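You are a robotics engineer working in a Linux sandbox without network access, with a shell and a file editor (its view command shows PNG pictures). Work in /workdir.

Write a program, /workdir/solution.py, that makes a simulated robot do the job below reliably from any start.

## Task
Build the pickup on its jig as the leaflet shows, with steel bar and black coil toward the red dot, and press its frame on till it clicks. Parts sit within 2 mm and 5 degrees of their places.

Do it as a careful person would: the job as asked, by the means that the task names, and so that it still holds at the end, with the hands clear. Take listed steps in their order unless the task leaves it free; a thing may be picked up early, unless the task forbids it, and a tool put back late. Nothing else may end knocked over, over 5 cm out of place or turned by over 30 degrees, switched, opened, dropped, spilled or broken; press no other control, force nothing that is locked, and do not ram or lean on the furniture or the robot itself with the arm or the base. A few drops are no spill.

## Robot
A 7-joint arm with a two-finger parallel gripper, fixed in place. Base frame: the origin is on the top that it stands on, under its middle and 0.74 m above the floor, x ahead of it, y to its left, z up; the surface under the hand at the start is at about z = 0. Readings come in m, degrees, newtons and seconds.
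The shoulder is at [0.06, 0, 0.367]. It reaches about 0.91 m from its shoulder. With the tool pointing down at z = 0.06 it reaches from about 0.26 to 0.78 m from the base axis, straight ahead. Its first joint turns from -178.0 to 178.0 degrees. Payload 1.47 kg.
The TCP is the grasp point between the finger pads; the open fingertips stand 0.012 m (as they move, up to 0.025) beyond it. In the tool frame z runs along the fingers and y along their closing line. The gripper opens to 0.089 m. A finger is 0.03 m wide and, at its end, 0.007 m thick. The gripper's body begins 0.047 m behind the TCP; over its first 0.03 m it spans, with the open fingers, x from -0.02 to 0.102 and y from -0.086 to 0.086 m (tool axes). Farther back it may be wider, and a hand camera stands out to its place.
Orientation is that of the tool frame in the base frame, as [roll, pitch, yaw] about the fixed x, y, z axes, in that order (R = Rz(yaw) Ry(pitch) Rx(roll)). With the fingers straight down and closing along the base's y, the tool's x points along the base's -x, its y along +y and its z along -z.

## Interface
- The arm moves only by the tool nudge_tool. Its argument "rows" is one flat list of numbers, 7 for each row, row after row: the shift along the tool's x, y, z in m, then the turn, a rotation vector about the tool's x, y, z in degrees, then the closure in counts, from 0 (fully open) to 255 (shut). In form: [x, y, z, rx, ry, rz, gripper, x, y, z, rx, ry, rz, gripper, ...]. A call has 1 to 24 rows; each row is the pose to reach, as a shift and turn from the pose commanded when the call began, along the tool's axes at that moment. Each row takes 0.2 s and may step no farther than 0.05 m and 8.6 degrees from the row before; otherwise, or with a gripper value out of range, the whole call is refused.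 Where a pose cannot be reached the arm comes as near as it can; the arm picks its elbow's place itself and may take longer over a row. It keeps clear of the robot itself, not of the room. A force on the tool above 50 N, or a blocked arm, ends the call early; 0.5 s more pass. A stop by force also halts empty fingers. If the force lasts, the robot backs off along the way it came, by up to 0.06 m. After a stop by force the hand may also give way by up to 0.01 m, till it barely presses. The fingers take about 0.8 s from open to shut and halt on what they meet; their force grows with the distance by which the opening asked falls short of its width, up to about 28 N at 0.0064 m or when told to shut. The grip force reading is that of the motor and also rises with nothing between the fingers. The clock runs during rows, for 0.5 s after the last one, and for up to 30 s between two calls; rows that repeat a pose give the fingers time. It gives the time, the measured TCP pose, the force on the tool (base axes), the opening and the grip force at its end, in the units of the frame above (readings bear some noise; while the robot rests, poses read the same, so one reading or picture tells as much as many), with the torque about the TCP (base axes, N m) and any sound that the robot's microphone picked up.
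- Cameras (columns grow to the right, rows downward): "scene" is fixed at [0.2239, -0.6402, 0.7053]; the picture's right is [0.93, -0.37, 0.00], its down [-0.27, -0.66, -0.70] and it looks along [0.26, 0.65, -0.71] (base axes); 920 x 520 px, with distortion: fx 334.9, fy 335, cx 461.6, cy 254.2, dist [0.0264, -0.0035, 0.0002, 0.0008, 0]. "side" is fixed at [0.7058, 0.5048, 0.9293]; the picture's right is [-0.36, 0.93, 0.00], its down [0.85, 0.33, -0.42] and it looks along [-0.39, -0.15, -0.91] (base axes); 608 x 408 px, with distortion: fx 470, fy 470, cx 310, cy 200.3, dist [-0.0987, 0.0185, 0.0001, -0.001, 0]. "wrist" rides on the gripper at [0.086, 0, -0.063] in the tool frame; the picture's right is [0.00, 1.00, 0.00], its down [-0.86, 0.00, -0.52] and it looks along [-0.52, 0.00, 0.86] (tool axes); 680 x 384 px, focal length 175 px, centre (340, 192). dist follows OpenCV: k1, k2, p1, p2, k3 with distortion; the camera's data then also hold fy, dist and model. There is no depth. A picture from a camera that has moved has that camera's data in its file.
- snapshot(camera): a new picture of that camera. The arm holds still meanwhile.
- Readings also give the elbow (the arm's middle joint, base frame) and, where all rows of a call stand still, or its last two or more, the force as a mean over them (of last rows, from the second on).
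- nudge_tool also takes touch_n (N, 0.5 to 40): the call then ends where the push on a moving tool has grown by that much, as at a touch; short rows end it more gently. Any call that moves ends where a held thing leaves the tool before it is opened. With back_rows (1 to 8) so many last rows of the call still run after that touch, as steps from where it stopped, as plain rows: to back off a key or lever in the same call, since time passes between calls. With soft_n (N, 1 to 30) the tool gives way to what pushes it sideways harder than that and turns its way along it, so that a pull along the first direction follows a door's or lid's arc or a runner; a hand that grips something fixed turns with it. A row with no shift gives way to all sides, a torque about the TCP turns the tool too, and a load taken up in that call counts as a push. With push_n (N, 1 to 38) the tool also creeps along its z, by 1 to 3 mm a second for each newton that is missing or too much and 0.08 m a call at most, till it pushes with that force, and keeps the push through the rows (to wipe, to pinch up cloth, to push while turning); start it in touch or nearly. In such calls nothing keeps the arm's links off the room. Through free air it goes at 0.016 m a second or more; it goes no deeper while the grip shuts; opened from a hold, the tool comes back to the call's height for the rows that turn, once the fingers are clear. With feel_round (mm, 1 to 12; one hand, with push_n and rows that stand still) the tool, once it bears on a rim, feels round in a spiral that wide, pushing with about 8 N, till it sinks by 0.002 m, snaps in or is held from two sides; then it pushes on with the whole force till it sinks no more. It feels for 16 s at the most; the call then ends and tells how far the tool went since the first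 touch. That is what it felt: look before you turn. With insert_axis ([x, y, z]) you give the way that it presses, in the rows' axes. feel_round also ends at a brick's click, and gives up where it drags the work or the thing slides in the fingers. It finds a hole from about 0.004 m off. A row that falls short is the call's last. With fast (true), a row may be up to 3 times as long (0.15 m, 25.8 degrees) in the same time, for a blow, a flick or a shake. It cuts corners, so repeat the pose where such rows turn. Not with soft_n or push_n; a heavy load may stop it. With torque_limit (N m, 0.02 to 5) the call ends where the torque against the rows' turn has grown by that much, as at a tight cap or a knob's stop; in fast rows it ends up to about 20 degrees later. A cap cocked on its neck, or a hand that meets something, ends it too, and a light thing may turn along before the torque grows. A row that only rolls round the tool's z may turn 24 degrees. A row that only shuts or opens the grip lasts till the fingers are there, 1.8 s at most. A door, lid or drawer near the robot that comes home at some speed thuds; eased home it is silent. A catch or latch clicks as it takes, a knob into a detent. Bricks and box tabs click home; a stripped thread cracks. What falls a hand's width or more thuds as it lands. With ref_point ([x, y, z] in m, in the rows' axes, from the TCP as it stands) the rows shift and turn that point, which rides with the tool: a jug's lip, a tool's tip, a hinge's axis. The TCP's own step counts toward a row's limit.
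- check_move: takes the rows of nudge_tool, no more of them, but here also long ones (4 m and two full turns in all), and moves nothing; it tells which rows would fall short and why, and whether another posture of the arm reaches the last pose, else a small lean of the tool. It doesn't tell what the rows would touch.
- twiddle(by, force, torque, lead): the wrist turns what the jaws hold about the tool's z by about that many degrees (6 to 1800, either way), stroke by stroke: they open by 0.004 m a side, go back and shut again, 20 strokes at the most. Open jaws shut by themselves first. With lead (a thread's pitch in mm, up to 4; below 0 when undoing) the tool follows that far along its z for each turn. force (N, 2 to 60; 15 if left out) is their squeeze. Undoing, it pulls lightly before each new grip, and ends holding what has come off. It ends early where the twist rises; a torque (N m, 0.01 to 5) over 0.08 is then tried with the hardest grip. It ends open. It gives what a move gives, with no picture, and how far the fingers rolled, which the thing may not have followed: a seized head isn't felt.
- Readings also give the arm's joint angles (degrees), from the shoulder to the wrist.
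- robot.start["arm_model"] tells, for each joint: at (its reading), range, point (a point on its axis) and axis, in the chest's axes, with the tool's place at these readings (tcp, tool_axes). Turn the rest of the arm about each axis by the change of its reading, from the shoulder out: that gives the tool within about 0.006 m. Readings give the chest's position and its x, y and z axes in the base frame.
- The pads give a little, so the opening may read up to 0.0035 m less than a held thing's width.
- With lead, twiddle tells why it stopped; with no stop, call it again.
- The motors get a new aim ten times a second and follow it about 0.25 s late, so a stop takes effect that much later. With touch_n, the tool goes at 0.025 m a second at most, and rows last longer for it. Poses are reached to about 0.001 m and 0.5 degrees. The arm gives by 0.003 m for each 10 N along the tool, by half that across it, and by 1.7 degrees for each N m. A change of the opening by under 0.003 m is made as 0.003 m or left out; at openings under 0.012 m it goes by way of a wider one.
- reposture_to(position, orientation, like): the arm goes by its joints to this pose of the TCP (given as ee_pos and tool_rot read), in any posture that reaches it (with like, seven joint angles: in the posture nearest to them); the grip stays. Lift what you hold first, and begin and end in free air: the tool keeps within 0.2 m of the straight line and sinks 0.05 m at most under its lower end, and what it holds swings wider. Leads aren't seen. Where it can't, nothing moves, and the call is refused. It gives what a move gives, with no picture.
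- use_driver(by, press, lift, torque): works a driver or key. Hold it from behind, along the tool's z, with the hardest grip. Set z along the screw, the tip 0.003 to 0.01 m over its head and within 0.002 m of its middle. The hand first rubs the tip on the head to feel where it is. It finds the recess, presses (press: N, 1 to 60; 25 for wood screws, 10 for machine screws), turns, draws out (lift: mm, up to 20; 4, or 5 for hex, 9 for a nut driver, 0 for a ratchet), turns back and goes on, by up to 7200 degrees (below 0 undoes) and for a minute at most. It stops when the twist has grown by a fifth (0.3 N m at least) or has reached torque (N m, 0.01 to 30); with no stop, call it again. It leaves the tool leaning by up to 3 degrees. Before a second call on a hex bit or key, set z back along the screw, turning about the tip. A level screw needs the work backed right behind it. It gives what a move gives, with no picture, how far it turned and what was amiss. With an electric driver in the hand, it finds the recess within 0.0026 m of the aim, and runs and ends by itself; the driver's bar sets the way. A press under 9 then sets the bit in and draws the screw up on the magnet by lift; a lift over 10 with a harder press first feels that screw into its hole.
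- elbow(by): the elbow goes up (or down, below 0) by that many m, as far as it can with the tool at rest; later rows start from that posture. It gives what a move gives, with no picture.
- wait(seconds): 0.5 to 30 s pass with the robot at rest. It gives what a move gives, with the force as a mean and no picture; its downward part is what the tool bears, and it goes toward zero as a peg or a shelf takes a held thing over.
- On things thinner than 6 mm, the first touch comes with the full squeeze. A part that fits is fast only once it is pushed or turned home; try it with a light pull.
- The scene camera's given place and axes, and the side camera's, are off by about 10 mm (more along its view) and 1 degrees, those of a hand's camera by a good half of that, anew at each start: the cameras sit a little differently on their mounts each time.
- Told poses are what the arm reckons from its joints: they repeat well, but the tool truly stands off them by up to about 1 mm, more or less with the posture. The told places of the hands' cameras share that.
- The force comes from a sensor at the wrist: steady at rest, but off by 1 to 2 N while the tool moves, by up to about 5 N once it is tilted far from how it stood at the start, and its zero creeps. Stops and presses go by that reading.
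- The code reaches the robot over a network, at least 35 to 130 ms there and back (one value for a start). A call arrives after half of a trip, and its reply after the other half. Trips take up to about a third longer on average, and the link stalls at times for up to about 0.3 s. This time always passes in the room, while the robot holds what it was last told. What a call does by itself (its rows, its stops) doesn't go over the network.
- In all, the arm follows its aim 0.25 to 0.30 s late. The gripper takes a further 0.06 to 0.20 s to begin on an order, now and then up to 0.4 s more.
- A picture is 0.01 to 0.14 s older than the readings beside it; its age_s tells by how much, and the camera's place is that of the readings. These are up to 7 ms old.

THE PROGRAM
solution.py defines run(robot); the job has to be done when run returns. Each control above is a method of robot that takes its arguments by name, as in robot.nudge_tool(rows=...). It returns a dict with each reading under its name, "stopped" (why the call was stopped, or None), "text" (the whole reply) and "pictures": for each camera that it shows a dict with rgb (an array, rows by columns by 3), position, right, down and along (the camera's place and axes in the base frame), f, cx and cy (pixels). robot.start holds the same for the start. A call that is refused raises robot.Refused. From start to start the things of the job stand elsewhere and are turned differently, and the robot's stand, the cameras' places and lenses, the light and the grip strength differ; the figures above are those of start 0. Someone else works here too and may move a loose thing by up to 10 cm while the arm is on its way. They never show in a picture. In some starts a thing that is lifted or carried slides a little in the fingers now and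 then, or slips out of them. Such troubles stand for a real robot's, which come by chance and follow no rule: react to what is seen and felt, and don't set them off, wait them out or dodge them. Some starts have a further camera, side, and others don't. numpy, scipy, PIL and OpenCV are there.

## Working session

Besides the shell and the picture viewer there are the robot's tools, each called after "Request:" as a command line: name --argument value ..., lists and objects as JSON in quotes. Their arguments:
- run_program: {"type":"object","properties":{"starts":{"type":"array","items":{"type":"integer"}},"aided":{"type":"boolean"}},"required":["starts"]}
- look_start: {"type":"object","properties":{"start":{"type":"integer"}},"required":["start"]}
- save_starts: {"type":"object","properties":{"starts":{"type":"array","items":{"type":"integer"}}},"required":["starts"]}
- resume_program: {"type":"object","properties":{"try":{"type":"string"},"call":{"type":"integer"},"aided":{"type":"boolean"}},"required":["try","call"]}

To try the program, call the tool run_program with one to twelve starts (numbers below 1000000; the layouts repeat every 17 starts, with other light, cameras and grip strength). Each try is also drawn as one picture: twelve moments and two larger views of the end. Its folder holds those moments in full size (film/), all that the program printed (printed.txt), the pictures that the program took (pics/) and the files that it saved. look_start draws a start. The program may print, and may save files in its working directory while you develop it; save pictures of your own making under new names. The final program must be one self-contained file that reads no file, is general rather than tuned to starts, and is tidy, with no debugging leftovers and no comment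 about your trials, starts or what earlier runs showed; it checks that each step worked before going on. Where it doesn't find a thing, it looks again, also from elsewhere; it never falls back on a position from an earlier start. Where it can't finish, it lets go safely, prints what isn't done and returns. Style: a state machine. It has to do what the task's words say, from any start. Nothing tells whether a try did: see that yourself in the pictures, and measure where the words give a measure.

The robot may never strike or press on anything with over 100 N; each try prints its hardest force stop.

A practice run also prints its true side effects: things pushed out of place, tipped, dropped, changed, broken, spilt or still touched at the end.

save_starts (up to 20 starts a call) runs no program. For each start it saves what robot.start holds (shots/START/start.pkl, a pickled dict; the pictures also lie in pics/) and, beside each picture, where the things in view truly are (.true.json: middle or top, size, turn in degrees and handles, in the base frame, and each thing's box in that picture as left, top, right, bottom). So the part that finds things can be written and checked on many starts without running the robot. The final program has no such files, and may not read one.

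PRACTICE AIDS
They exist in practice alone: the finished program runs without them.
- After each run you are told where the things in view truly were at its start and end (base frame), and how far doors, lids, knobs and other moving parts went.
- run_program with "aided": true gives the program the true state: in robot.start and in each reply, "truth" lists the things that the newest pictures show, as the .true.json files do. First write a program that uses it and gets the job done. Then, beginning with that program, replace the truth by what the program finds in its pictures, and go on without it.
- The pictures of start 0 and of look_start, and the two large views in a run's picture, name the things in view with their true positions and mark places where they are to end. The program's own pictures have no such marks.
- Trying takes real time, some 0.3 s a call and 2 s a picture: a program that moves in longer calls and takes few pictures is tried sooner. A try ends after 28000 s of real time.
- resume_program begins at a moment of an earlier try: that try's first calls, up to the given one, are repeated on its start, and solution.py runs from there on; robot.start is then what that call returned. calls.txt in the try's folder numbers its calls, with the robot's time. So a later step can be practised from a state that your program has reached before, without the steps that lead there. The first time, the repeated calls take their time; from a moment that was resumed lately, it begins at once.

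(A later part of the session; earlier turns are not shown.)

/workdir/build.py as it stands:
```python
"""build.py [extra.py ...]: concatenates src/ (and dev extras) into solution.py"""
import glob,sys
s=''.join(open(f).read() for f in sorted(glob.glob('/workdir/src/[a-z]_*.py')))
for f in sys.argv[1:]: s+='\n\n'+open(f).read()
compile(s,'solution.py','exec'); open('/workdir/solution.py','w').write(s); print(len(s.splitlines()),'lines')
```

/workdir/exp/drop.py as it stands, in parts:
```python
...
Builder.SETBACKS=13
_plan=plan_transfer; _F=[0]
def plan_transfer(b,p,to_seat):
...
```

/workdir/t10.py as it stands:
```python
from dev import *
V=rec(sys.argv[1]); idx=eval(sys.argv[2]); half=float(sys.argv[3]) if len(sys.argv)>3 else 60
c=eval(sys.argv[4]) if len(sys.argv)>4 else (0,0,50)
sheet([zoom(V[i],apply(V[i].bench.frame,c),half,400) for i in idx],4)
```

```bash
cd /workdir && for d in runs/02[3-9]_* runs/03[45]_*; do [ -f $d/log.txt ] && echo "$(basename $d) L$(( ${d##*start} % 17 )) slips=$(grep -c 'stop.*left the tool' $d/log.txt) setb=$(grep -c '!! Setback' $d/log.txt) T=$(grep -o '^\[[0-9.]*s' $d/log.txt | tail -1)"; done | sort -k2,2V | awk '{printf "%s | ", $0; if (NR%3==0) print ""}'; sed -i 's/^_plan=plan_transfer; _F=\[0\]$/_plan=plan_transfer; _F=[99]/' exp/drop.py; python3 build.py exp/log.py exp/drop.py; mkdir -p bak/c9a; cp src/*.py bak/c9a/
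```

```text
023_start34 L0 slips=2 setb=1 T=[930.5s | 034_start68 L0 slips=0 setb=0 T=[766.7s | 023_start35 L1 slips=0 setb=5 T=[1112.2s | 
024_start35 L1 slips=0 setb=5 T=[1442.2s | 026_start52 L1 slips=0 setb=0 T=[1009.0s | 034_start69 L1 slips=0 setb=8 T=[1304.5s | 
035_start86 L1 slips=4 setb=2 T=[1195.1s | 034_start70 L2 slips=0 setb=0 T=[825.7s | 024_start37 L3 slips=0 setb=5 T=[1213.2s | 
026_start54 L3 slips=0 setb=1 T=[1002.0s | 035_start88 L3 slips=0 setb=0 T=[878.4s | 034_start72 L4 slips=0 setb=0 T=[902.4s | 
035_start89 L4 slips=2 setb=2 T=[873.5s | 023_start39 L5 slips=0 setb=5 T=[1174.9s | 024_start39 L5 slips=0 setb=5 T=[1304.7s | 
026_start56 L5 slips=0 setb=4 T=[1467.9s | 034_start73 L5 slips=0 setb=0 T=[972.9s | 023_start40 L6 slips=0 setb=5 T=[1080.4s | 
024_start40 L6 slips=2 setb=1 T=[1080.7s | 035_start91 L6 slips=0 setb=1 T=[1142.7s | 026_start58 L7 slips=0 setb=0 T=[888.0s | 
035_start92 L7 slips=0 setb=0 T=[951.7s | 024_start42 L8 slips=4 setb=5 T=[1299.2s | 026_start59 L8 slips=4 setb=2 T=[1235.7s | 
024_start43 L9 slips=0 setb=5 T=[1233.5s | 026_start60 L9 slips=0 setb=1 T=[883.3s | 034_start77 L9 slips=0 setb=0 T=[832.3s | 
024_start44 L10 slips=0 setb=5 T=[1394.1s | 026_start61 L10 slips=0 setb=0 T=[924.9s | 035_start78 L10 slips=0 setb=0 T=[988.2s | 
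024_start45 L11 slips=0 setb=0 T=[775.2s | 034_start62 L11 slips=0 setb=1 T=[958.1s | 035_start79 L11 slips=0 setb=0 T=[747.2s | 
026_start46 L12 slips=0 setb=0 T=[909.7s | 034_start63 L12 slips=0 setb=1 T=[936.4s | 035_start80 L12 slips=0 setb=0 T=[1024.5s | 
026_start47 L13 slips=0 setb=0 T=[933.5s | 034_start64 L13 slips=4 setb=3 T=[1159.3s | 035_start81 L13 slips=0 setb=0 T=[961.0s | 
026_start48 L14 slips=2 setb=1 T=[955.1s | 034_start65 L14 slips=0 setb=0 T=[925.4s | 035_start82 L14 slips=2 setb=1 T=[931.3s | 
026_start49 L15 slips=0 setb=9 T=[646.6s | 034_start66 L15 slips=7 setb=3 T=[1406.9s | 035_start83 L15 slips=0 setb=0 T=[1018.3s | 
026_start50 L16 slips=0 setb=0 T=[767.6s | 034_start67 L16 slips=2 setb=1 T=[986.9s | 035_start84 L16 slips=0 setb=0 T=[814.4s | 
2021 lines
```

Request:
run_program --starts '[102,103,105,106,109,110,112,114,115,116,117,118]'

```text
start 102: the program ran to its end; ended at 1003 s after 738 calls; force stops 0; side effects: none; picture: runs/041_start102/film.png
truly, at the start (base frame, m): brass baseplate middle [0.409, 0.29, 0.014], turned 100.0 degrees; bar magnet middle [0.497, 0.4, 0.003], turned -156.0 degrees; steel keeper bar middle [0.144, 0.376, 0.009], turned -47.0 degrees; maple spacer middle [0.219, 0.592, 0.003], turned 49.0 degrees; black coil middle [0.356, 0.641, 0.021], turned -63.0 degrees; cream coil middle [0.151, 0.489, 0.006], turned -72.0 degrees; walnut face plate middle [0.504, 0.514, 0.018], turned 45.0 degrees; nickel pickup frame middle [0.233, 0.324, 0.028], turned 45.0 degrees; copper wire spool middle [-0.187, 0.356, 0.22], turned 45.0 degrees; copper wire spool middle [-0.157, 0.369, 0.052], turned 45.0 degrees; leaflet middle [0.118, 0.67, 0.133], turned 46.0 degrees
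truly, at the end (base frame, m): brass baseplate middle [0.32, 0.458, 0.039], turned 45.0 degrees; bar magnet middle [0.32, 0.458, 0.039], turned -136.0 degrees; steel keeper bar middle [0.327, 0.452, 0.039], turned -136.0 degrees; maple spacer middle [0.314, 0.465, 0.038], turned -135.0 degrees; black coil middle [0.327, 0.452, 0.049], turned 45.0 degrees; cream coil middle [0.314, 0.465, 0.047], turned 45.0 degrees; walnut face plate middle [0.32, 0.458, 0.054], turned 44.0 degrees; nickel pickup frame middle [0.32, 0.458, 0.046], turned 44.0 degrees; leaflet middle [0.118, 0.67, 0.133], turned 46.0 degrees
96.9s Setback in 'inspect': the baseplate isn't where it was
549.8s Setback in 'relay': DROP cream coil
1001.0s The pickup is built and its frame has clicked.
views 113 real 696 cpu 49

start 103: the program ran to its end; ended at 998 s after 743 calls; force stops 0; side effects: none; picture: runs/041_start103/film.png
truly, at the start (base frame, m): brass baseplate middle [0.262, -0.056, 0.014], turned -145.0 degrees; bar magnet middle [0.254, 0.126, 0.003], turned -100.0 degrees; steel keeper bar middle [0.31, 0.163, 0.003], turned -179.0 degrees; maple spacer middle [0.549, 0.181, 0.018], turned 130.0 degrees; black coil middle [0.59, 0.026, 0.007], turned 109.0 degrees; cream coil middle [0.366, -0.003, 0.006], turned 110.0 degrees; walnut face plate middle [0.52, 0.007, 0.018], turned 0.0 degrees; nickel pickup frame middle [0.191, 0.175, 0.028], turned -55.0 degrees; leaflet middle [0.3, 0.367, 0.133], turned -7.0 degrees; copper wire spool middle [0.74, 0.384, 0.052], turned 0.0 degrees; copper wire spool middle [0.85, 0.372, 0.22], turned 0.0 degrees
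truly, at the end (base frame, m): brass baseplate middle [0.35, 0.098, 0.039], turned 0.0 degrees; bar magnet middle [0.351, 0.098, 0.039], turned -180.0 degrees; steel keeper bar middle [0.351, 0.088, 0.039], turned 0.0 degrees; maple spacer middle [0.351, 0.107, 0.038], turned -180.0 degrees; black coil middle [0.351, 0.089, 0.049], turned 0.0 degrees; cream coil middle [0.351, 0.107, 0.047], turned 0.0 degrees; walnut face plate middle [0.35, 0.098, 0.054], turned 0.0 degrees; nickel pickup frame middle [0.35, 0.098, 0.046], turned -180.0 degrees; leaflet middle [0.3, 0.367, 0.133], turned -7.0 degrees; copper wire spool middle [-0.05, 0.372, 0.052], turned 0.0 degrees
995.5s The pickup is built and its frame has clicked.
views 96 real 669 cpu 35

start 105: the program ran to its end; ended at 935 s after 698 calls; force stops 0; side effects: none; picture: runs/041_start105/film.png
truly, at the start (base frame, m): brass baseplate middle [0.466, -0.089, 0.014], turned 49.0 degrees; bar magnet middle [0.538, -0.009, 0.003], turned 174.0 degrees; steel keeper bar middle [0.433, 0.223, 0.003], turned 154.0 degrees; maple spacer middle [0.675, -0.044, 0.003], turned -89.0 degrees; black coil middle [0.698, 0.05, 0.007], turned 139.0 degrees; cream coil middle [0.585, 0.243, 0.006], turned -19.0 degrees; walnut face plate middle [0.62, 0.007, 0.018], turned 0.0 degrees; nickel pickup frame middle [0.323, -0.078, 0.012], turned -122.0 degrees
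truly, at the end (base frame, m): brass baseplate middle [0.45, 0.098, 0.039], turned 0.0 degrees; bar magnet middle [0.451, 0.098, 0.039], turned 180.0 degrees; steel keeper bar middle [0.45, 0.088, 0.039], turned -180.0 degrees; maple spacer middle [0.451, 0.107, 0.038], turned 0.0 degrees; black coil middle [0.451, 0.088, 0.049], turned 0.0 degrees; cream coil middle [0.451, 0.107, 0.047], turned 0.0 degrees; walnut face plate middle [0.451, 0.098, 0.054], turned 0.0 degrees; nickel pickup frame middle [0.45, 0.098, 0.046], turned 180.0 degrees; leaflet middle [0.431, 0.4, 0.133], turned -2.0 degrees
436.6s Setback in 'insert': DROP steel bar
932.7s The pickup is built and its frame has clicked.
views 97 real 629 cpu 38

start 106: the program ran to its end; ended at 962 s after 769 calls; force stops 0; side effects: none; picture: runs/041_start106/film.png
truly, at the start (base frame, m): brass baseplate middle [0.431, 0.214, 0.014], turned 159.0 degrees; bar magnet middle [0.333, 0.176, 0.003], turned 164.0 degrees; steel keeper bar middle [0.236, 0.084, 0.01], turned 82.0 degrees; maple spacer middle [0.659, 0.087, 0.003], turned 64.0 degrees; black coil middle [0.334, -0.047, 0.007], turned 114.0 degrees; cream coil middle [0.241, 0.003, 0.018], turned -58.0 degrees; walnut face plate middle [0.57, 0.007, 0.018], turned 0.0 degrees; nickel pickup frame middle [0.462, -0.037, 0.012], turned 109.0 degrees; leaflet middle [0.386, 0.384, 0.133], turned -4.0 degrees
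truly, at the end (base frame, m): brass baseplate middle [0.4, 0.098, 0.039], turned -180.0 degrees; bar magnet middle [0.401, 0.098, 0.039], turned 180.0 degrees; steel keeper bar middle [0.401, 0.088, 0.039], turned 180.0 degrees; maple spacer middle [0.401, 0.107, 0.038], turned -180.0 degrees; black coil middle [0.401, 0.088, 0.049], turned 0.0 degrees; cream coil middle [0.401, 0.107, 0.047], turned 0.0 degrees; walnut face plate middle [0.4, 0.098, 0.054], turned 0.0 degrees; nickel pickup frame middle [0.4, 0.098, 0.046], turned -180.0 degrees; leaflet middle [0.386, 0.384, 0.133], turned -4.0 degrees
773.7s Setback in 'insert': DROP frame
960.2s The pickup is built and its frame has clicked.
views 111 real 653 cpu 39

start 109: the program ran to its end; ended at 1292 s after 982 calls; force stops 0; side effects: none; picture: runs/041_start109/film.png
truly, at the start (base frame, m): brass baseplate middle [0.362, -0.114, 0.014], turned -172.0 degrees; bar magnet middle [0.607, 0.008, 0.003], turned 89.0 degrees; steel keeper bar middle [0.511, 0.236, 0.003], turned 10.0 degrees; maple spacer middle [0.747, 0.154, 0.003], turned 127.0 degrees; black coil middle [0.609, 0.199, 0.01], turned 92.0 degrees; cream coil middle [0.402, 0.192, 0.009], turned 172.0 degrees; walnut face plate middle [0.67, 0.007, 0.018], turned 0.0 degrees; nickel pickup frame middle [0.5, -0.082, 0.012], turned 155.0 degrees; leaflet middle [0.468, 0.39, 0.133], turned 2.0 degrees
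truly, at the end (base frame, m): brass baseplate middle [0.5, 0.098, 0.039], turned -180.0 degrees; bar magnet middle [0.501, 0.098, 0.039], turned -180.0 degrees; steel keeper bar middle [0.501, 0.088, 0.039], turned -180.0 degrees; maple spacer middle [0.501, 0.107, 0.038], turned 0.0 degrees; black coil middle [0.501, 0.089, 0.049], turned 0.0 degrees; cream coil middle [0.501, 0.107, 0.047], turned 0.0 degrees; walnut face plate middle [0.501, 0.098, 0.054], turned 0.0 degrees; nickel pickup frame middle [0.5, 0.098, 0.046], turned -180.0 degrees; leaflet middle [0.468, 0.39, 0.133], turned 2.0 degrees
127.4s Setback in 'insert': DROP baseplate
256.9s Setback in 'relay': DROP baseplate
911.7s Setback in 'relay': DROP black coil
1290.5s The pickup is built and its frame has clicked.
views 143 real 847 cpu 65

start 110: the program ran to its end; ended at 2555 s after 1777 calls; force stops 0; side effects: none; picture: runs/041_start110/film.png
truly, at the start (base frame, m): brass baseplate middle [0.324, -0.07, 0.014], turned 53.0 degrees; bar magnet middle [0.342, 0.066, 0.003], turned -167.0 degrees; steel keeper bar middle [0.393, 0.24, 0.003], turned 12.0 degrees; maple spacer middle [0.487, 0.164, 0.017], turned 165.0 degrees; black coil middle [0.601, 0.01, 0.007], turned 144.0 degrees; cream coil middle [0.264, 0.269, 0.006], turned 10.0 degrees; walnut face plate middle [0.52, 0.057, 0.018], turned 0.0 degrees; nickel pickup frame middle [0.446, 0.021, 0.012], turned -77.0 degrees; leaflet middle [0.356, 0.434, 0.133], turned 3.0 degrees
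truly, at the end (base frame, m): brass baseplate middle [0.35, 0.147, 0.039], turned 0.0 degrees; bar magnet middle [0.351, 0.147, 0.039], turned -180.0 degrees; steel keeper bar middle [0.351, 0.138, 0.039], turned 0.0 degrees; maple spacer middle [0.351, 0.157, 0.038], turned 0.0 degrees; black coil middle [0.351, 0.137, 0.049], turned 0.0 degrees; cream coil middle [0.351, 0.156, 0.047], turned 0.0 degrees; walnut face plate middle [0.351, 0.147, 0.054], turned 0.0 degrees; nickel pickup frame middle [0.316, 0.147, 0.048], turned 0.0 degrees
396.0s Setback in 'take': the steel bar has been moved
586.0s Setback in 'relay': DROP cream coil
813.4s Setback in 'relay': DROP cream coil
1379.5s Setback in 'approach': DROP frame
1500.9s Setback in 'insert': DROP frame
1638.1s Setback in 'inspect': the frame isn't where it was
1748.0s Setback in 'survey': the frame isn't to be seen
1912.1s Setback in 'inspect': the frame isn't where it was
2021.9s Setback in 'survey': the frame isn't to be seen
2151.1s Setback in 'survey': the frame isn't to be seen
2283.1s Setback in 'survey': the frame isn't to be seen
2413.7s Setback in 'survey': the frame isn't to be seen
2542.1s Setback in 'survey': the frame isn't to be seen
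2542.1s Not done: the frame isn't in its seat; the frame hasn't clicked.
views 334 real 1599 cpu 225

start 112: the program ran to its end; ended at 1519 s after 1162 calls; force stops 0; side effects: none; picture: runs/041_start112/film.png
truly, at the start (base frame, m): brass baseplate middle [0.254, 0.359, 0.018], turned 119.0 degrees; bar magnet middle [0.582, 0.526, 0.006], turned -17.0 degrees; steel keeper bar middle [0.352, 0.392, 0.003], turned -114.0 degrees; maple spacer middle [0.322, 0.602, 0.003], turned 147.0 degrees; black coil middle [0.27, 0.571, 0.007], turned -106.0 degrees; cream coil middle [0.243, 0.484, 0.006], turned -101.0 degrees; walnut face plate middle [0.504, 0.514, 0.018], turned 45.0 degrees; nickel pickup frame middle [0.407, 0.29, 0.012], turned 84.0 degrees; copper wire spool middle [-0.187, 0.356, 0.22], turned 45.0 degrees; leaflet middle [0.113, 0.649, 0.133], turned 53.0 degrees; copper wire spool middle [-0.157, 0.369, 0.052], turned 45.0 degrees
truly, at the end (base frame, m): brass baseplate middle [0.32, 0.458, 0.039], turned 45.0 degrees; bar magnet middle [0.321, 0.458, 0.039], turned 45.0 degrees; steel keeper bar middle [0.327, 0.451, 0.039], turned 45.0 degrees; maple spacer middle [0.313, 0.465, 0.038], turned -135.0 degrees; black coil middle [0.327, 0.452, 0.049], turned 44.0 degrees; cream coil middle [0.314, 0.465, 0.047], turned 45.0 degrees; walnut face plate middle [0.32, 0.458, 0.054], turned 45.0 degrees; nickel pickup frame middle [0.32, 0.458, 0.046], turned 45.0 degrees; leaflet middle [0.113, 0.649, 0.133], turned 53.0 degrees
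309.9s Setback in 'insert': DROP magnet
609.1s Setback in 'relay': DROP steel bar
1164.7s Setback in 'approach': DROP frame
1284.2s Setback in 'insert': DROP frame
1517.0s The pickup is built and its frame has clicked.
views 165 real 1016 cpu 67

start 114: the program ran to its end; ended at 4053 s after 3138 calls; force stops 0; side effects: none; picture: runs/041_start114/film.png
truly, at the start (base frame, m): brass baseplate middle [0.404, -0.101, 0.014], turned 61.0 degrees; bar magnet middle [0.444, 0.179, 0.003], turned 71.0 degrees; steel keeper bar middle [0.245, -0.113, 0.003], turned 155.0 degrees; maple spacer middle [0.638, 0.193, 0.003], turned -18.0 degrees; black coil middle [0.62, 0.063, 0.017], turned -173.0 degrees; cream coil middle [0.507, 0.178, 0.006], turned -82.0 degrees; walnut face plate middle [0.57, -0.043, 0.018], turned 0.0 degrees; nickel pickup frame middle [0.239, 0.028, 0.028], turned 13.0 degrees
truly, at the end (base frame, m): brass baseplate middle [0.4, 0.047, 0.039], turned 0.0 degrees; bar magnet middle [0.401, 0.047, 0.039], turned 179.0 degrees; steel keeper bar middle [0.401, 0.038, 0.039], turned -1.0 degrees; maple spacer middle [0.401, 0.057, 0.038], turned 0.0 degrees; black coil middle [0.401, 0.038, 0.049], turned 0.0 degrees; cream coil middle [0.401, 0.057, 0.047], turned 0.0 degrees; walnut face plate middle [0.4, 0.047, 0.054], turned 0.0 degrees; nickel pickup frame middle [0.4, 0.047, 0.046], turned 0.0 degrees; leaflet middle [0.435, 0.338, 0.133], turned 0.0 degrees; copper wire spool middle [0.0, 0.322, 0.052], turned 0.0 degrees
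215.8s Setback in 'approach': DROP magnet
330.6s Setback in 'relay': DROP magnet
459.5s Setback in 'insert': DROP magnet
614.0s Setback in 'approach': DROP spacer
1014.4s Setback in 'insert': the steel bar has slid too far in the fingers
1247.4s Setback in 'insert': the steel bar has slid too far in the fingers
4051.2s The pickup is built and its frame has clicked.
views 412 real 2835 cpu 187

start 115: the program ran to its end; ended at 1890 s after 1442 calls; force stops 0; side effects: none; picture: runs/041_start115/film.png
truly, at the start (base frame, m): brass baseplate middle [0.175, -0.294, 0.014], turned 100.0 degrees; bar magnet middle [0.511, -0.192, 0.003], turned 49.0 degrees; steel keeper bar middle [0.186, -0.128, 0.015], turned 9.0 degrees; maple spacer middle [0.426, -0.442, 0.009], turned 36.0 degrees; black coil middle [0.537, -0.376, 0.009], turned 32.0 degrees; cream coil middle [0.322, -0.348, 0.006], turned 117.0 degrees; walnut face plate middle [0.408, -0.398, 0.018], turned -45.0 degrees; nickel pickup frame middle [0.381, -0.045, 0.015], turned -165.0 degrees
truly, at the end (base frame, m): brass baseplate middle [0.352, -0.215, 0.039], turned 135.0 degrees; bar magnet middle [0.351, -0.215, 0.039], turned 136.0 degrees; steel keeper bar middle [0.345, -0.222, 0.039], turned 136.0 degrees; maple spacer middle [0.358, -0.208, 0.038], turned 135.0 degrees; black coil middle [0.345, -0.222, 0.049], turned -45.0 degrees; cream coil middle [0.358, -0.208, 0.047], turned -45.0 degrees; walnut face plate middle [0.352, -0.215, 0.054], turned 135.0 degrees; nickel pickup frame middle [0.352, -0.215, 0.046], turned -45.0 degrees; leaflet middle [0.606, -0.044, 0.133], turned -46.0 degrees
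418.4s Setback in 'relay': stopped in row 8: the held thing left the tool; the commanded pose is now the measured one
665.1s Setback in 'insert': DROP steel bar
1343.1s Setback in 'review': DROP face plate
1457.9s Setback in 'approach': DROP face plate
1575.9s Setback in 'approach': DROP face plate
1888.7s The pickup is built and its frame has clicked.
views 215 real 1231 cpu 87

start 116: the program ran to its end; ended at 1205 s after 911 calls; force stops 0; side effects: none; picture: runs/041_start116/film.png
truly, at the start (base frame, m): brass baseplate middle [0.452, -0.112, 0.014], turned 102.0 degrees; bar magnet middle [0.485, 0.301, 0.003], turned 143.0 degrees; steel keeper bar middle [0.475, 0.003, 0.003], turned -130.0 degrees; maple spacer middle [0.721, 0.098, 0.01], turned -120.0 degrees; black coil middle [0.62, 0.132, 0.015], turned 77.0 degrees; cream coil middle [0.375, 0.163, 0.016], turned -166.0 degrees; walnut face plate middle [0.67, 0.057, 0.018], turned 0.0 degrees; nickel pickup frame middle [0.548, 0.0, 0.012], turned 129.0 degrees
truly, at the end (base frame, m): brass baseplate middle [0.5, 0.148, 0.039], turned -180.0 degrees; bar magnet middle [0.501, 0.148, 0.039], turned -180.0 degrees; steel keeper bar middle [0.501, 0.138, 0.039], turned 0.0 degrees; maple spacer middle [0.501, 0.158, 0.038], turned 0.0 degrees; black coil middle [0.501, 0.138, 0.049], turned 0.0 degrees; cream coil middle [0.501, 0.157, 0.047], turned 0.0 degrees; walnut face plate middle [0.501, 0.148, 0.054], turned 0.0 degrees; nickel pickup frame middle [0.5, 0.148, 0.046], turned 180.0 degrees; leaflet middle [0.466, 0.456, 0.133], turned -2.0 degrees
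735.4s Setback in 'approach': DROP black coil
953.6s Setback in 'approach': DROP face plate
1202.7s The pickup is built and its frame has clicked.
views 125 real 809 cpu 46

start 117: the program ran to its end; ended at 1294 s after 957 calls; force stops 0; side effects: none; picture: runs/041_start117/film.png
truly, at the start (base frame, m): brass baseplate middle [0.455, -0.183, 0.014], turned -63.0 degrees; bar magnet middle [0.549, 0.003, 0.005], turned -65.0 degrees; steel keeper bar middle [0.386, 0.16, 0.003], turned 2.0 degrees; maple spacer middle [0.523, -0.086, 0.003], turned -89.0 degrees; black coil middle [0.682, 0.021, 0.007], turned 96.0 degrees; cream coil middle [0.275, 0.088, 0.022], turned 149.0 degrees; walnut face plate middle [0.62, -0.043, 0.018], turned 0.0 degrees; nickel pickup frame middle [0.53, 0.134, 0.015], turned -157.0 degrees
truly, at the end (base frame, m): brass baseplate middle [0.45, 0.048, 0.039], turned 0.0 degrees; bar magnet middle [0.45, 0.048, 0.039], turned -180.0 degrees; steel keeper bar middle [0.45, 0.038, 0.039], turned -179.0 degrees; maple spacer middle [0.451, 0.057, 0.038], turned 0.0 degrees; black coil middle [0.451, 0.039, 0.049], turned 0.0 degrees; cream coil middle [0.451, 0.057, 0.047], turned 0.0 degrees; walnut face plate middle [0.45, 0.048, 0.054], turned 0.0 degrees; nickel pickup frame middle [0.45, 0.048, 0.046], turned 180.0 degrees; leaflet middle [0.412, 0.3, 0.133], turned 4.0 degrees
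344.8s Setback in 'approach': DROP magnet
746.0s Setback in 'relay': DROP cream coil
1292.5s The pickup is built and its frame has clicked.
views 138 real 893 cpu 59

start 118: the program ran to its end; ended at 841 s after 657 calls; force stops 0; side effects: none; picture: runs/041_start118/film.png
truly, at the start (base frame, m): brass baseplate middle [0.387, 0.192, 0.02], turned 86.0 degrees; bar magnet middle [0.467, 0.048, 0.003], turned 86.0 degrees; steel keeper bar middle [0.553, 0.324, 0.003], turned -82.0 degrees; maple spacer middle [0.604, 0.311, 0.003], turned 70.0 degrees; black coil middle [0.636, 0.055, 0.007], turned 148.0 degrees; cream coil middle [0.657, 0.126, 0.009], turned 124.0 degrees; walnut face plate middle [0.721, 0.107, 0.018], turned 0.0 degrees; nickel pickup frame middle [0.381, 0.027, 0.012], turned 144.0 degrees; copper wire spool middle [0.12, 0.484, 0.22], turned 0.0 degrees; leaflet middle [0.507, 0.5, 0.133], turned -3.0 degrees; copper wire spool middle [0.15, 0.472, 0.052], turned 0.0 degrees
truly, at the end (base frame, m): brass baseplate middle [0.551, 0.197, 0.039], turned 180.0 degrees; bar magnet middle [0.551, 0.198, 0.039], turned 0.0 degrees; steel keeper bar middle [0.551, 0.188, 0.039], turned 0.0 degrees; maple spacer middle [0.55, 0.207, 0.038], turned 180.0 degrees; black coil middle [0.551, 0.188, 0.049], turned 0.0 degrees; cream coil middle [0.551, 0.207, 0.047], turned 0.0 degrees; walnut face plate middle [0.551, 0.198, 0.054], turned 0.0 degrees; nickel pickup frame middle [0.551, 0.197, 0.046], turned 180.0 degrees; leaflet middle [0.507, 0.5, 0.133], turned -3.0 degrees
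127.1s Setback in 'relay': DROP baseplate
839.3s The pickup is built and its frame has clicked.
views 99 real 581 cpu 40
```

```bash
cd /workdir; cat runs/041_start110/log.txt | cut -c1-230 | grep -v -e share -e unw | sed -n '/1379.5s/,$p' | head -60; echo; cat runs/041_start114/log.txt | cut -c1-170 | grep -v -e share -e unw -e "found" -e "take" -e "gap" | sed -n '/DROP spacer/,$p' | head -120
```

```text
[1379.5s c993 v149] recover frame q [ 48   4 -32 159   8  18  48]
[1383.3s c996 v149] survey frame q [ 48  -2 -33 159  -4  23  56]
   presence frame -0.62
   found frame:[33, -95, 0, 0, 1, 150]
[1445.1s c1047 v161] inspect frame q [ 45  17 -40 129  17  39 -98]
   examine 0.7 [ 32.7 -94.7   0.3  -0.3   0.1 149.8]
   plan frame (True, 42, 4.0, array([  0. ,   0. ,  36.1, 180. ,   0. ,   0. ]), 'tilt', 0)
[1466.2s c1060 v164] take frame q [ 69  20 -51 153  49  21  -8]
   gap 41.9 [-0.2 -0.3  0.9]
[1492.3s c1077 v165] approach frame q [  9  16   0 157  -1   7  40]
   presence baseplate 1.13
   presence face plate 0.84
[1496.8s c1081 v166] insert frame q [ 20  -3  13 168   3  15  30]
   DROP frame [-26.1   0.   69.4  -0.1   0.    0. ]
!! Setback in 'insert': DROP frame
[1500.9s c1084 v166] recover frame q [ 16   6   9 158  -3  16  29]
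[1504.9s c1087 v166] survey frame q [ 16  -2  10 158   1  24  26]
   presence frame -0.46
   found frame:None
   found frame:None
   faint [(-0.28, [-30, 4, 52, -9, -22, -2]), (-0.29, [-34, -45, 51, 96, 12, 173]), (-0.29, [-42, 1, 49, 0, 4, 179])]
[1610.8s c1165 v186] inspect frame q [ 12  27 -15 110   9  45 -48]
   examine -0.29 [-30.6   4.1  50.7  -8.4 -21.7  -1.5]
!! Setback in 'inspect': the frame isn't where it was
[1638.1s c1176 v189] recover frame q [ 22  -2  15 164   3  18  93]
[1641.5s c1178 v189] survey frame q [ 22  -6  14 164   5  22  92]
   presence frame -0.47
   found frame:None
   found frame:None
   faint []
!! Setback in 'survey': the frame isn't to be seen
[1748.0s c1255 v209] recover frame q [ 12  26 -14 110   9  44 -48]
[1760.8s c1256 v209] survey frame q [ 12  26 -14 110   9  44 -48]
   presence frame -0.46
   found frame:None
   found frame:None
   faint [(-0.29, [-38, -46, 43, 93, 1, 171])]
[1866.8s c1335 v229] inspect frame q [ 13  27 -16 110  10  45 -49]
   examine -0.34 [-34.9 -22.2  41.4 -86.   -0.1 171.4]
!! Setback in 'inspect': the frame isn't where it was
[1912.1s c1355 v234] recover frame q [   7    4   16  159   10   34 -166]
[1916.3s c1357 v234] survey frame q [   7   -5   16  159   12   43 -167]
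   presence frame -0.47
   found frame:None
   found frame:None
   faint []
!! Setback in 'survey': the frame isn't to be seen
[2021.9s c1433 v254] recover frame q [ 39  36 -46 108  33  51 -64]
[2034.8s c1434 v254] survey frame q [ 39  36 -46 108  33  51 -64]
   presence frame -0.43
   found frame:None
   found frame:None
   faint []
!! Setback in 'survey': the frame isn't to be seen
[2151.1s c1518 v274] recover frame q [ 17  28 -20 110  13  45 -51]
[2164.8s c1519 v274] survey frame q [ 17  28 -20 110  13  45 -51]
   presence frame -0.45
   found frame:None
   found frame:None
   faint []

   DROP spacer [215.3 133.7  62.2   0.   -0.6 177.2]
!! Setback in 'approach': DROP spacer
[614.0s c427 v76] recover spacer q [ 30  39 -14 106  16  37  82]
[617.9s c430 v76] survey spacer q [ 31  34 -16 107  14  42  84]
   presence spacer 0.21
[682.1s c477 v88] inspect spacer q [   0   21   -8  118    4   42 -100]
   examine 0.68 [211.2 140.2   3.9  88.3   0.1  -7.9]
   plan spacer (array([  50. , -135. ,    4.8,   37.3,    0. ,  180. ]), np.float64(58.0), 4.5, array([ -0. ,  23.8,   7.2, 180. ,  54. ,  90. ]), 'tilt', 36)
[763.9s c518 v94] relay spacer q [  -3   47   15  106   52   30 -122]
   stop stopped in row 12: the force on the tool changed by as much  [ 449.5 -102.2   25.2] [ 0.   0.1 -0.5]
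[778.7s c525 v94] inspect spacer q [  7  28 -25 134  50  37  29]
   examine 0.7 [  48.9 -135.8    0.2   -1.8   -0.1  179.5]
   plan spacer (True, 58, 4.0, array([ -0. ,  12. ,  22.9, 180. ,   0. ,  90. ]), 'tilt', 0)
[830.3s c563 v98] approach spacer q [-15  26   0 142   0  12  76]
   presence baseplate 0.8
   presence magnet 0.85
[838.6s c568 v99] insert spacer q [-44  15  39 154 -32  18 -64]
   in hand 1.35 [-0.5  0.3  0.4] [-1.5 -0.2 -0. ] base [0.3 0.3 0.4]
   insert [ 0.5  0.2 -0.5] [-0.7  0.8  2.7] 58.1
[862.4s c588 v100] check spacer q [-41  16  46 152 -30  19 -58]
   presence spacer 1.18
   seated? spacer True [ 0.4 -0.2 -0.9 -2.6  0.  -0.2]
[875.7s c599 v102] inspect steel bar q [   1   11   -1  153    1   16 -102]
   examine 0.86 [-155.  -159.7   -0.2   -0.9   -0.6  -24.8]
   plan steel bar (array([  50., -135.,   -0.,   -0.,    0.,    0.]), np.float64(7.5), 4.5, array([  5.6,   0. ,  29. , 180. ,  12. ,   0. ]), 'tilt', 12)
[918.1s c626 v106] relay steel bar q [-27  11  -4 167  -2  15  -4]
   stop stopped in row 13: the force on the tool changed by as much  [456.3 -89.   29.4] [ 0.2  0.7 -0.1]
[928.7s c632 v106] inspect steel bar q [-16  26   3 131  -7  34  -6]
   examine 0.77 [  50.5 -135.7   -0.2    3.3   -0.3   -0.5]
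   plan steel bar (True, 58, 4.0, array([ -0. , -12. ,  22.9, 180. ,   0. ,  90. ]), 'tilt', 0)
[967.4s c662 v110] approach steel bar q [ -4  26  -5 142   9  12  73]
   presence baseplate 0.96
   presence spacer 1.58
   presence magnet 0.85
[975.7s c667 v111] insert steel bar q [-41  13  31 154 -26  16 -76]
   in hand 1.51 [0.1 0.3 0.6] [-1.9 -0.4  0. ] base [0.4 0.5 0.1]
   stop stopped in row 12: the force on the tool changed by as much  [400.7  24.8  65.2] [ 0.2  0.6 -0.2]
   insert [ 0.3 -0.6  7.2] [ 0.2  0.6 -0.2] 58.1
   in hand 1.43 [ 0.1  0.1 -0.6] [ 0.3 -1.2 -0. ] base [0.4 0.5 0.1]
   stop stopped in row 11: the force on the tool changed by as much  [400.6  25.3  65.3] [ 0.3  0.7 -0.4]
   insert [-0.2 -0.1  7.9] [ 0.3  0.7 -0.4] 58.1
   in hand 1.51 [-0.   0.  -0.6] [ 0.3 -1.2  0. ] base [0.4 0.5 0.1]
!! Setback in 'insert': the steel bar has slid too far in the fingers
[1014.4s c702 v114] recover steel bar q [-34  16  32 153 -26  17 -68]
   stop stopped in row 12: the force on the tool changed by as much  [ 450.  -100.7   22.2] [0.6 0.6 0.4]
[1028.6s c710 v114] survey steel bar q [-51  12  35 143 -15  28 -93]
   presence steel bar 0.38
[1088.3s c759 v126] inspect steel bar q [ -3  21  -4 118   3  41 -99]
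   examine 0.68 [  49.6 -135.1   -0.2    0.4    0.3   -0.1]
   plan steel bar (True, 58, 4.0, array([ -0. , -12. ,  22.9, 180. ,   0. ,  90. ]), 'tilt', 0)
[1136.9s c792 v130] approach steel bar q [ 22  30 -26 139  45  19  46]
   presence baseplate 0.98
   presence spacer 1.45
   presence magnet 0.85
[1144.2s c796 v131] insert steel bar q [ -5  11   0 155  -1  14 -94]
   in hand 1.58 [-0.4  0.3 -0.1] [-0.8 -0.3  0.2] base [0.4 0.4 0.1]
   stop stopped in row 10: the force on the tool changed by as much  [401.   26.8  67. ] [-0.2  0.2  0.7]
   insert [0.8 0.2 8.6] [-0.2  0.2  0.7] 58.1
   in hand 1.55 [-0.4  0.   0.3] [-2.5 -0.2  0.2] base [0.4 0.4 0.1]
   stop stopped in row 11: the force on the tool changed by as much  [400.9  25.6  65.9] [-0.1  0.   0.7]
   insert [ 0.5 -0.2  7.6] [-0.1  0.   0.7] 58.1
   in hand 1.52 [-0.2  0.  -0. ] [-0.4 -0.4  0.1] base [0.4 0.4 0.1]
   stop stopped in row 6: the force on the tool changed by as much a [400.4  27.   74.2] [-0.6  0.2  0. ]
   insert [ 0.   1.1 15.9] [-0.6  0.2  0. ] 58.1
   in hand 1.55 [-0.2 -0.   0. ] [-0.9 -0.2  0.1] base [0.4 0.4 0.1]
   stop stopped in row 11: the force on the tool changed by as much  [401.   24.9  65.6] [-0.5  0.3  0.6]
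   insert [ 0.2 -0.8  7.6] [-0.5  0.3  0.6] 58.1
   in hand 1.55 [ 0.1  0.1 -0.4] [-0.7 -0.6  0.1] base [0.4 0.4 0.1]
   stop stopped in row 13: the force on the tool changed by as much  [401.   24.5  63.6] [-0.8  0.4  1.7]
   insert [ 0.3 -0.6  6.2] [-0.8  0.4  1.7] 58.1
   in hand 1.54 [-0.  -0.  -0.3] [-1.6 -0.1  0.4] base [0.4 0.4 0.1]
   stop stopped in row 13: the force on the tool changed by as much  [400.1  24.   62.9] [-0.3  0.2  0.8]
   insert [-0.7 -0.5  6.1] [-0.3  0.2  0.8] 58.1
   in hand 1.43 [-0.   0.1 -0.3] [-1.8 -0.8  0.2] base [0.4 0.4 0.1]
!! Setback in 'insert': the steel bar has slid too far in the fingers
[1247.4s c889 v138] recover steel bar q [ -14   14   15  153   14   16 -101]
   stop stopped in row 12: the force on the tool changed by as much  [ 450.6 -100.2   22.7] [-0.1  0.3  0.3]
[1261.3s c897 v138] survey steel bar q [ -18   10    4  143   -1   27 -104]
   presence steel bar 0.1
[1319.3s c945 v150] inspect steel bar q [  25   25  -34  117   20   44 -111]
   examine 0.78 [  50.  -136.    -0.3   -0.6    0.2    0.1]
   plan steel bar (True, 58, 4.0, array([ -0. , -12. ,  22.9, 180. ,   0. ,  90. ]), 'tilt', 0)
[1372.9s c980 v154] approach steel bar q [ -9  26  -2 143   2  12  77]
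   presence baseplate 0.93
   presence spacer 1.4
   presence magnet 1.1
[1380.2s c984 v155] insert steel bar q [-46  14  35 154 -31  17 -72]
   in hand 1.58 [-0.3  0.3  0.5] [-1.8  0.   0.1] base [ 0.1  0.  -0.4]
   stop stopped in row 15: the force on the tool changed by as much  [400.3  25.1  57.3] [-0.2  0.6  0.7]
   insert [ 0.5  0.4 -0.3] [-0.2  0.6  0.7] 58.1
[1399.4s c999 v156] check steel bar q [-44  13  42 154 -25  17 -68]
   presence steel bar 1.15
   seated? steel bar True [ 0.4  0.3 -0.7 -0.2 -0.1 -0.3]
[1412.8s c1010 v158] inspect cream coil q [ -3   8  -1 157   0  14 -84]
   examine 0.73 [106.9 131.5   0.3   0.    0.  -82.2]
   plan cream coil (array([  50., -135.,   -0.,    0.,    0.,   -0.]), np.float64(18.4), 4.5, array([  0. ,   0. ,  32.4, 180. ,   0. ,   0. ]), 'tilt', 0)
[1458.8s c1043 v162] relay cream coil q [ 44  35 -21 124  28  26  84]
   stop stopped in row 12: the force on the tool changed by as much  [450.5 -88.7  32.3] [0.  0.5 0.6]
[1470.9s c1049 v162] inspect cream coil q [  0  22 -11 142  14  17 -23]
   examine 0.56 [  50.6 -135.6    0.5   -1.2    0.1   -0.2]
   plan cream coil (True, 64, 4.0, array([  0. ,   7. ,  22.3, 180. ,   0. , -90. ]), 'tilt', 0)
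[1517.8s c1083 v166] approach cream coil q [ 17  29 -22 140  40  17  48]
   presence baseplate 1.01
   presence steel bar 1.45
   presence spacer 1.38
   presence magnet 0.85
[1522.7s c1087 v167] insert cream coil q [ 54  16 -30 150  26  18  91]
   in hand 1.06 [ 0.6  0.3 -0.3] [ 1.6  0.1 -0.2] base [ 0.3  0.3 -0.4]
   stop stopped in row 5: the force on the tool changed by as much a [400.6  65.6  74.1] [-0.2  0.3  1.5]
   insert [ 0.3  1.  11. ] [-0.2  0.3  1.5] 63.6
   in hand 1.19 [ 0.2  0.  -0.2] [-0.1 -0.   0. ] base [ 0.3  0.3 -0.4]
   stop stopped in row 10: the force on the tool changed by as much  [400.8  64.8  66.3] [-1.5  0.5  2.3]
   insert [ 0.4 -0.   3.6] [-1.5  0.5  2.3] 63.6
   in hand 1.21 [ 0.1  0.  -0.1] [-0.1  0.1  0.1] base [ 0.3  0.3 -0.4]
   stop stopped in row 9: the force on the tool changed by as much a [401.1  64.2  66.3] [-1.6  0.2  2.6]
   insert [ 0.5 -0.8  3.3] [-1.6  0.2  2.6] 63.6
   in hand 1.2 [-0.1  0.   0.1] [-0.1  0.1  0.1] base [ 0.3  0.3 -0.4]
   stop stopped in row 4: the force on the tool changed by as much a [401.4  66.4  74.1] [0.1 0.5 1.6]
   insert [ 0.8  1.5 11.1] [0.1 0.5 1.6] 63.6
   in hand 1.22 [-0.  0. -0.] [ 0.4 -0.1 -0. ] base [ 0.3  0.3 -0.4]
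```

```bash
cd /workdir && export OMP_NUM_THREADS=1; cat runs/041_start114/log.txt | cut -c1-130 | grep -v -e share -e unw -e "found" -e "take" -e "gap" -e "in hand" -e "stop" -e "presence" -e "plan" | sed -n '/1522.7s/,$p' | sed 's/ q \[.*//' | awk '{printf "%s ;", $0} END{print ""}' | sed 's/  */ /g' | fold -w 3000 | head -5; python3 t10.py 041_start110 "[186,187,188,229,230,231,232,233]" 60 "(-25,0,50)"
```

```text
[1522.7s c1087 v167] insert cream coil ; insert [ 0.3 1. 11. ] [-0.2 0.3 1.5] 63.6 ; insert [ 0.4 -0. 3.6] [-1.5 0.5 2.3] 63.6 ; insert [ 0.5 -0.8 3.3] [-1.6 0.2 2.6] 63.6 ; insert [ 0.8 1.5 11.1] [0.1 0.5 1.6] 63.6 ; insert [ 0. -0.4 3.2] [-0.1 0.3 2.1] 63.6 ; insert [ 1.1 0.7 11.5] [-0.1 0.4 1.4] 63.6 ; insert [ 0.2 -1.1 3.3] [-1.5 0.6 2.7] 63.6 ; insert [ 0.3 1.5 11.6] [-0.3 0.5 1. ] 63.6 ;[1639.2s c1197 v175] review cream coil ;[1716.1s c1256 v187] survey cream coil ;[1716.1s c1256 v187] inspect cream coil ; examine 0.77 [ 50. -134.4 0.5 1. 0. -0.2] ;[1776.7s c1295 v193] approach cream coil ;[1776.7s c1295 v193] insert cream coil ; insert [ 0.4 -0.2 3.1] [-0.6 0.3 1.8] 63.6 ; insert [0.3 0.3 3.4] [-0.4 0.2 1.6] 63.6 ; insert [ 0.2 -0.1 3.1] [-0.1 -0.1 1.6] 63.6 ; insert [-0. 0.4 11.1] [0. 0.1 1.3] 63.6 ; insert [-0.4 0.2 3.2] [-0.1 -0.4 1.8] 63.6 ; insert [ 1.3 0.3 11.1] [-0.1 0.2 0.5] 63.6 ; insert [ 0.2 -1.1 2.9] [-0.5 0.1 1.5] 63.6 ; insert [ 0. 1.8 11.2] [0.2 0. 1.4] 63.6 ;[1908.5s c1417 v201] review cream coil ;[1978.3s c1470 v213] survey cream coil ;[1978.3s c1470 v213] inspect cream coil ; examine 0.79 [ 50.1 -135.3 0.4 0. 0.2 -0.1] ;[2032.5s c1506 v217] approach cream coil ;[2032.5s c1506 v217] insert cream coil ; insert [ 0.1 -0.2 2.7] [-0.7 -0.2 1.9] 63.6 ; insert [ 0.6 0.6 10.9] [0.1 0.1 1.4] 63.6 ; insert [ 0.1 -0.5 2.9] [-0.6 0.4 1.6] 63.6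 ; insert [ 0.7 0.8 11.2] [0. 0.1 1.5] 63.6 ; insert [ 0.1 -0.4 3.1] [-1. 0.1 2.1] 63.6 ; insert [ 0.3 -0.7 3.3] [-1.7 -0.2 2.2] 63.6 ; insert [ 0.3 -1.8 10.8] [-0.6 0.4 1. ] 63.6 ; insert [ 0.4 2. 11.4] [-0.4 -0.2 1.4] 63.6 ;[2171.1s c1636 v225] review cream coil ;[2249.4s c1694 v237] survey cream coil ;[2249.4s c1694 v237] inspect cream coil ; examine 0.78 [ 49.6 -135.7 0.5 1.2 0.1 -0.5] ;[2310.5s c1733 v243] approach cream coil ;[2310.5s c1733 v243] insert cream coil ; insert [ 0.4 -0.4 2.7] [-0.5 -0.1 2.1] 63.6 ; insert [ 0.4 -0.1 3.2] [-0.5 -0.8 1.8] 63.6 ; insert [ 0.3 -0.4 3.1] [-0.8 -0.3 1.8] 63.6 ; insert [ 1.1 0.7 11.3] [-0.4 0. 2. ] 63.6 ; insert [-0.2 -0.3 2.9] [-0.6 -0.5 1.8] 63.6 ; insert [ 0.3 -0.7 2.9] [-1.5 -1. 1.5] 63.6 ; insert [ 0.1 -1.2 2.9] [-0.5 -0.2 1.1] 63.6 ; insert [ 0.8 2.1 10.7] [-0.5 0.1 1.3] 63.6 ;[2438.3s c1850 v251] review cream coil ;[2507.0s c1902 v263] survey cream coil ;[2507.0s c1902 v263] inspect cream coil ; examine 0.77 [ 49.8 -135.8 0.5 1. 0.1 0.1] ;[2574.2s c1948 v269] approach cream coil ;[2574.2s c1948 v269] insert cream coil ; insert [0.2 0.2 2.6] [-0.7 -0.1 1.5] 63.6 ; insert [ 0.4 -0.1 3.2] [-1.2 0.3 1.6] 63.6 ; insert [ 0.2 -0.1 3. ] [-1.2 0.3 1.7] 63.6 ; insert [ 0.1 -0.1 2.7] [-0.9 -0.3 1.5] 63.6 ; insert [-0.3 -0.3 2.9] [-1. 0.1 1.5] 63.6 ; insert [ 0.3 -0.3 2.8] [-1.8 -0.3 1.7] 63.6 ; insert [ 0.1 -1.1 2.9] [-0.6 0.4 1.1] 63.6 ; insert [ 0.7 1.7 11.3] [-0.5 0. 0.7] 63.6 ;[2706.8s c2068 v277] review cream coil ;[2783.6s c2126 v289] survey cream coil ;[2783.6s c2126 v289] inspect cream coil ; examine 0.79 [ 49.7 -135.5 0.5 1.3 0.1 -0.2] ;[2851.6
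s c2172 v295] approach cream coil ;[2851.6s c2172 v295] insert cream coil ; insert [0.3 0.2 2.7] [-0.9 0.4 1.1] 63.6 ; insert [ 0.2 -0.4 3. ] [-1.5 0.2 0.9] 63.6 ; insert [ 0.1 -0.3 3.1] [-1.3 -0.1 1.1] 63.6 ; insert [ 0.5 1. 10.8] [-0.7 0.2 0.8] 63.6 ; insert [ 0.2 -0.2 2.9] [-1.4 -0.2 1.1] 63.6 ; insert [ 0.3 -0.2 3.2] [-2.2 -0.6 1.2] 63.6 ; insert [ 0.1 -1.2 2.3] [-1.4 0.4 1. ] 63.6 ; insert [ 0.6 2. 11.2] [-0.8 0.5 0.5] 63.6 ;[2977.2s c2286 v303] review cream coil ;[3047.2s c2338 v315] survey cream coil ;[3047.2s c2338 v315] inspect cream coil ; examine 0.78 [ 50.3 -134.5 0.5 1. 0.1 0.1] ;[3108.7s c2380 v321] approach cream coil ;[3108.7s c2380 v321] insert cream coil ; insert [ 0. -0.4 2.6] [-2. 0.3 1.6] 63.6 ; insert [ 0.6 0.7 10.8] [-0.9 0.2 1.3] 63.6 ; insert [ 0.2 -0.8 2.8] [-1.3 0.2 1.9] 63.6 ; insert [ 0.9 1.5 11.2] [-0.9 0.1 1. ] 63.6 ; insert [-0.8 -0.7 2.5] [-0.9 0. 2.2] 63.6 ; insert [ 1.4 0.1 11.7] [-0.8 -0.2 1.8] 63.6 ; insert [ 0.2 -1.3 2.6] [-1.5 0.5 2. ] 63.6 ; insert [ 0.2 1.3 11.3] [-0.6 0. 1.7] 63.6 ;[3228.1s c2491 v329] review cream coil ;[3306.5s c2550 v341] survey cream coil ;[3306.5s c2550 v341] inspect cream coil ; examine 0.81 [ 50.2 -135.1 0.5 0.3 0.1 0.1] ;[3351.5s c2581 v345] approach cream coil ;[3351.5s c2581 v345] insert cream coil ; insert [0.3 0.2 2.4] [-1.3 -0.5 2.1] 63.6 ; insert [ 0.1 -0.6 2.9] [-1.9 -0.4 2.9] 63.6 ; insert [-0. -0.8 2.7] [-1.5 -0.2 2.5] 63.6 ; insert [ 0.5 1.1 11.1] [-0.5 -0.5 1.5] 63.6 ; insert [-0.1 -0.3 3. ] [-1.5 -0.7 2.1] 63.6 ; insert [ 1.3 0.4 11. ] [-0.7 -0.4 1.4] 63.6 ; insert [ 0.1 -1.2 2.8] [-1.7 -0.6 2.4] 63.6 ; insert [ 0.2 2.2 11.2] [-0.6 -0.6 1.4] 63.6 ;[3468.0s c2689 v353] review cream coil ;[3546.1s c2747 v365] survey cream coil ;[3546.1s c2747 v365] inspect cream coil ; examine 0.79 [ 50.1 -135.3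 0.4 1.3 0.1 -0. ] ;[3605.0s c2785 v371] approach cream coil ;[3605.0s c2785 v371] insert cream coil ; insert [0.5 0.2 3.2] [-0.8 -0.4 1.5] 63.6 ; insert [ 0.6 0.6 10.9] [-0.4 -0.6 1.2] 63.6 ; insert [ 0.2 -0.5 2.6] [-0.3 -0.4 0.1] 63.6 ; insert [ 0.7 1. 10.9] [-0.5 -0.7 1.5] 63.6 ; insert [0.4 0.2 0.3] [-1.9 -0.4 6.4] 63.6 ;[3680.7s c2853 v376] check cream coil ; seated? cream coil True [ 0.4 0.7 -0.2 0.3 0.3 0.4] ;[3684.5s c2858 v378] inspect black coil ; examine 0.7 [ 217.6 16.3 8.9 -3.5 -16.9 -173.4] ;[3732.8s c2889 v382] relay black coil ;[3743.8s c2895 v382] inspect black coil ; examine 0.78 [ 50.8 -135.6 -0.6 -0.5 -0. -179.7] ;[3789.3s c2928 v386] approach black coil ;[3797.8s c2933 v387] insert black coil ; insert [-0.3 0.3 -0.4] [-0.5 -1. 1.8] 63.6 ;[3814.7s c2947 v388] check black coil ; seated? black coil True [ 0.2 0.3 -0.9 -0.4 0.4 -0.4] ;[3819.6s c2953 v390] inspect face plate ; examine 0.52 [169.8 -89.9 15.8 -0.4 -0.1 0. ] ;[3862.1s c2982 v394] approach face plate ;[3866.4s c2986 v395] insert face plate ; insert [ 0.6 -0.8 -0.6] [ 0.3 -1.1 4.4] 67.7 ;[3885.7s c3003 v396] check face plate ; seated? face plate True [ 0.5 -0.3 -0.6 -0.6 -0.4 -0.1] ;[3890.8s c3009 v398]
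 inspect frame ; examine 0.65 [-170.5 -18.1 16.3 0.4 -0.1 -165.1] ;[3931.2s c3040 v402] relay frame ;[3942.1s c3046 v402] inspect frame ; examine 0.68 [ 50.2 -134.5 0.1 0.2 0.1 -179.8] ;[3983.1s c3076 v406] approach frame ;[3987.8s c3080 v407] insert frame ; insert [ 0.6 0.1 17.8] [-0.1 -0.6 0.8] 42.0 ; insert [ 0.1 -0. 20.8] [ 0. -0.8 0.5] 42.0 ; insert [-0. 0.3 1.2] [-1.1 -1. 1.3] 42.0 ; bear 46.9 42.0 [-2.3 -1.3 6.5] ; bear 46.8 42.0 [-2.2 -0.4 9. ] ; bear 46.8 42.0 [-3.1 -0.5 11.9] ; bear 46.7 42.0 [-3.7 0. 17.2] ; bear 46.6 42.0 [-3.8 -1.5 19.5] ; bear 46.6 42.0 [-4.6 -1.1 24.1] ; bear 46.4 42.0 [-4.3 -0.2 26.4] ; bear 45.7 42.0 [-3.2 -0.4 27.5] ; heard snap ; bear 44.0 42.0 [-2.7 0.4 26.7] ;[4046.1s c3131 v410] check frame ; seated? frame True [-0.8 -0. -0.1 0.2 0.2 0.2] ;[4051.2s c3137 v412] press ;[4051.2s c3137 v412] finish ;!! The pickup is built and its frame has clicked. ;
```

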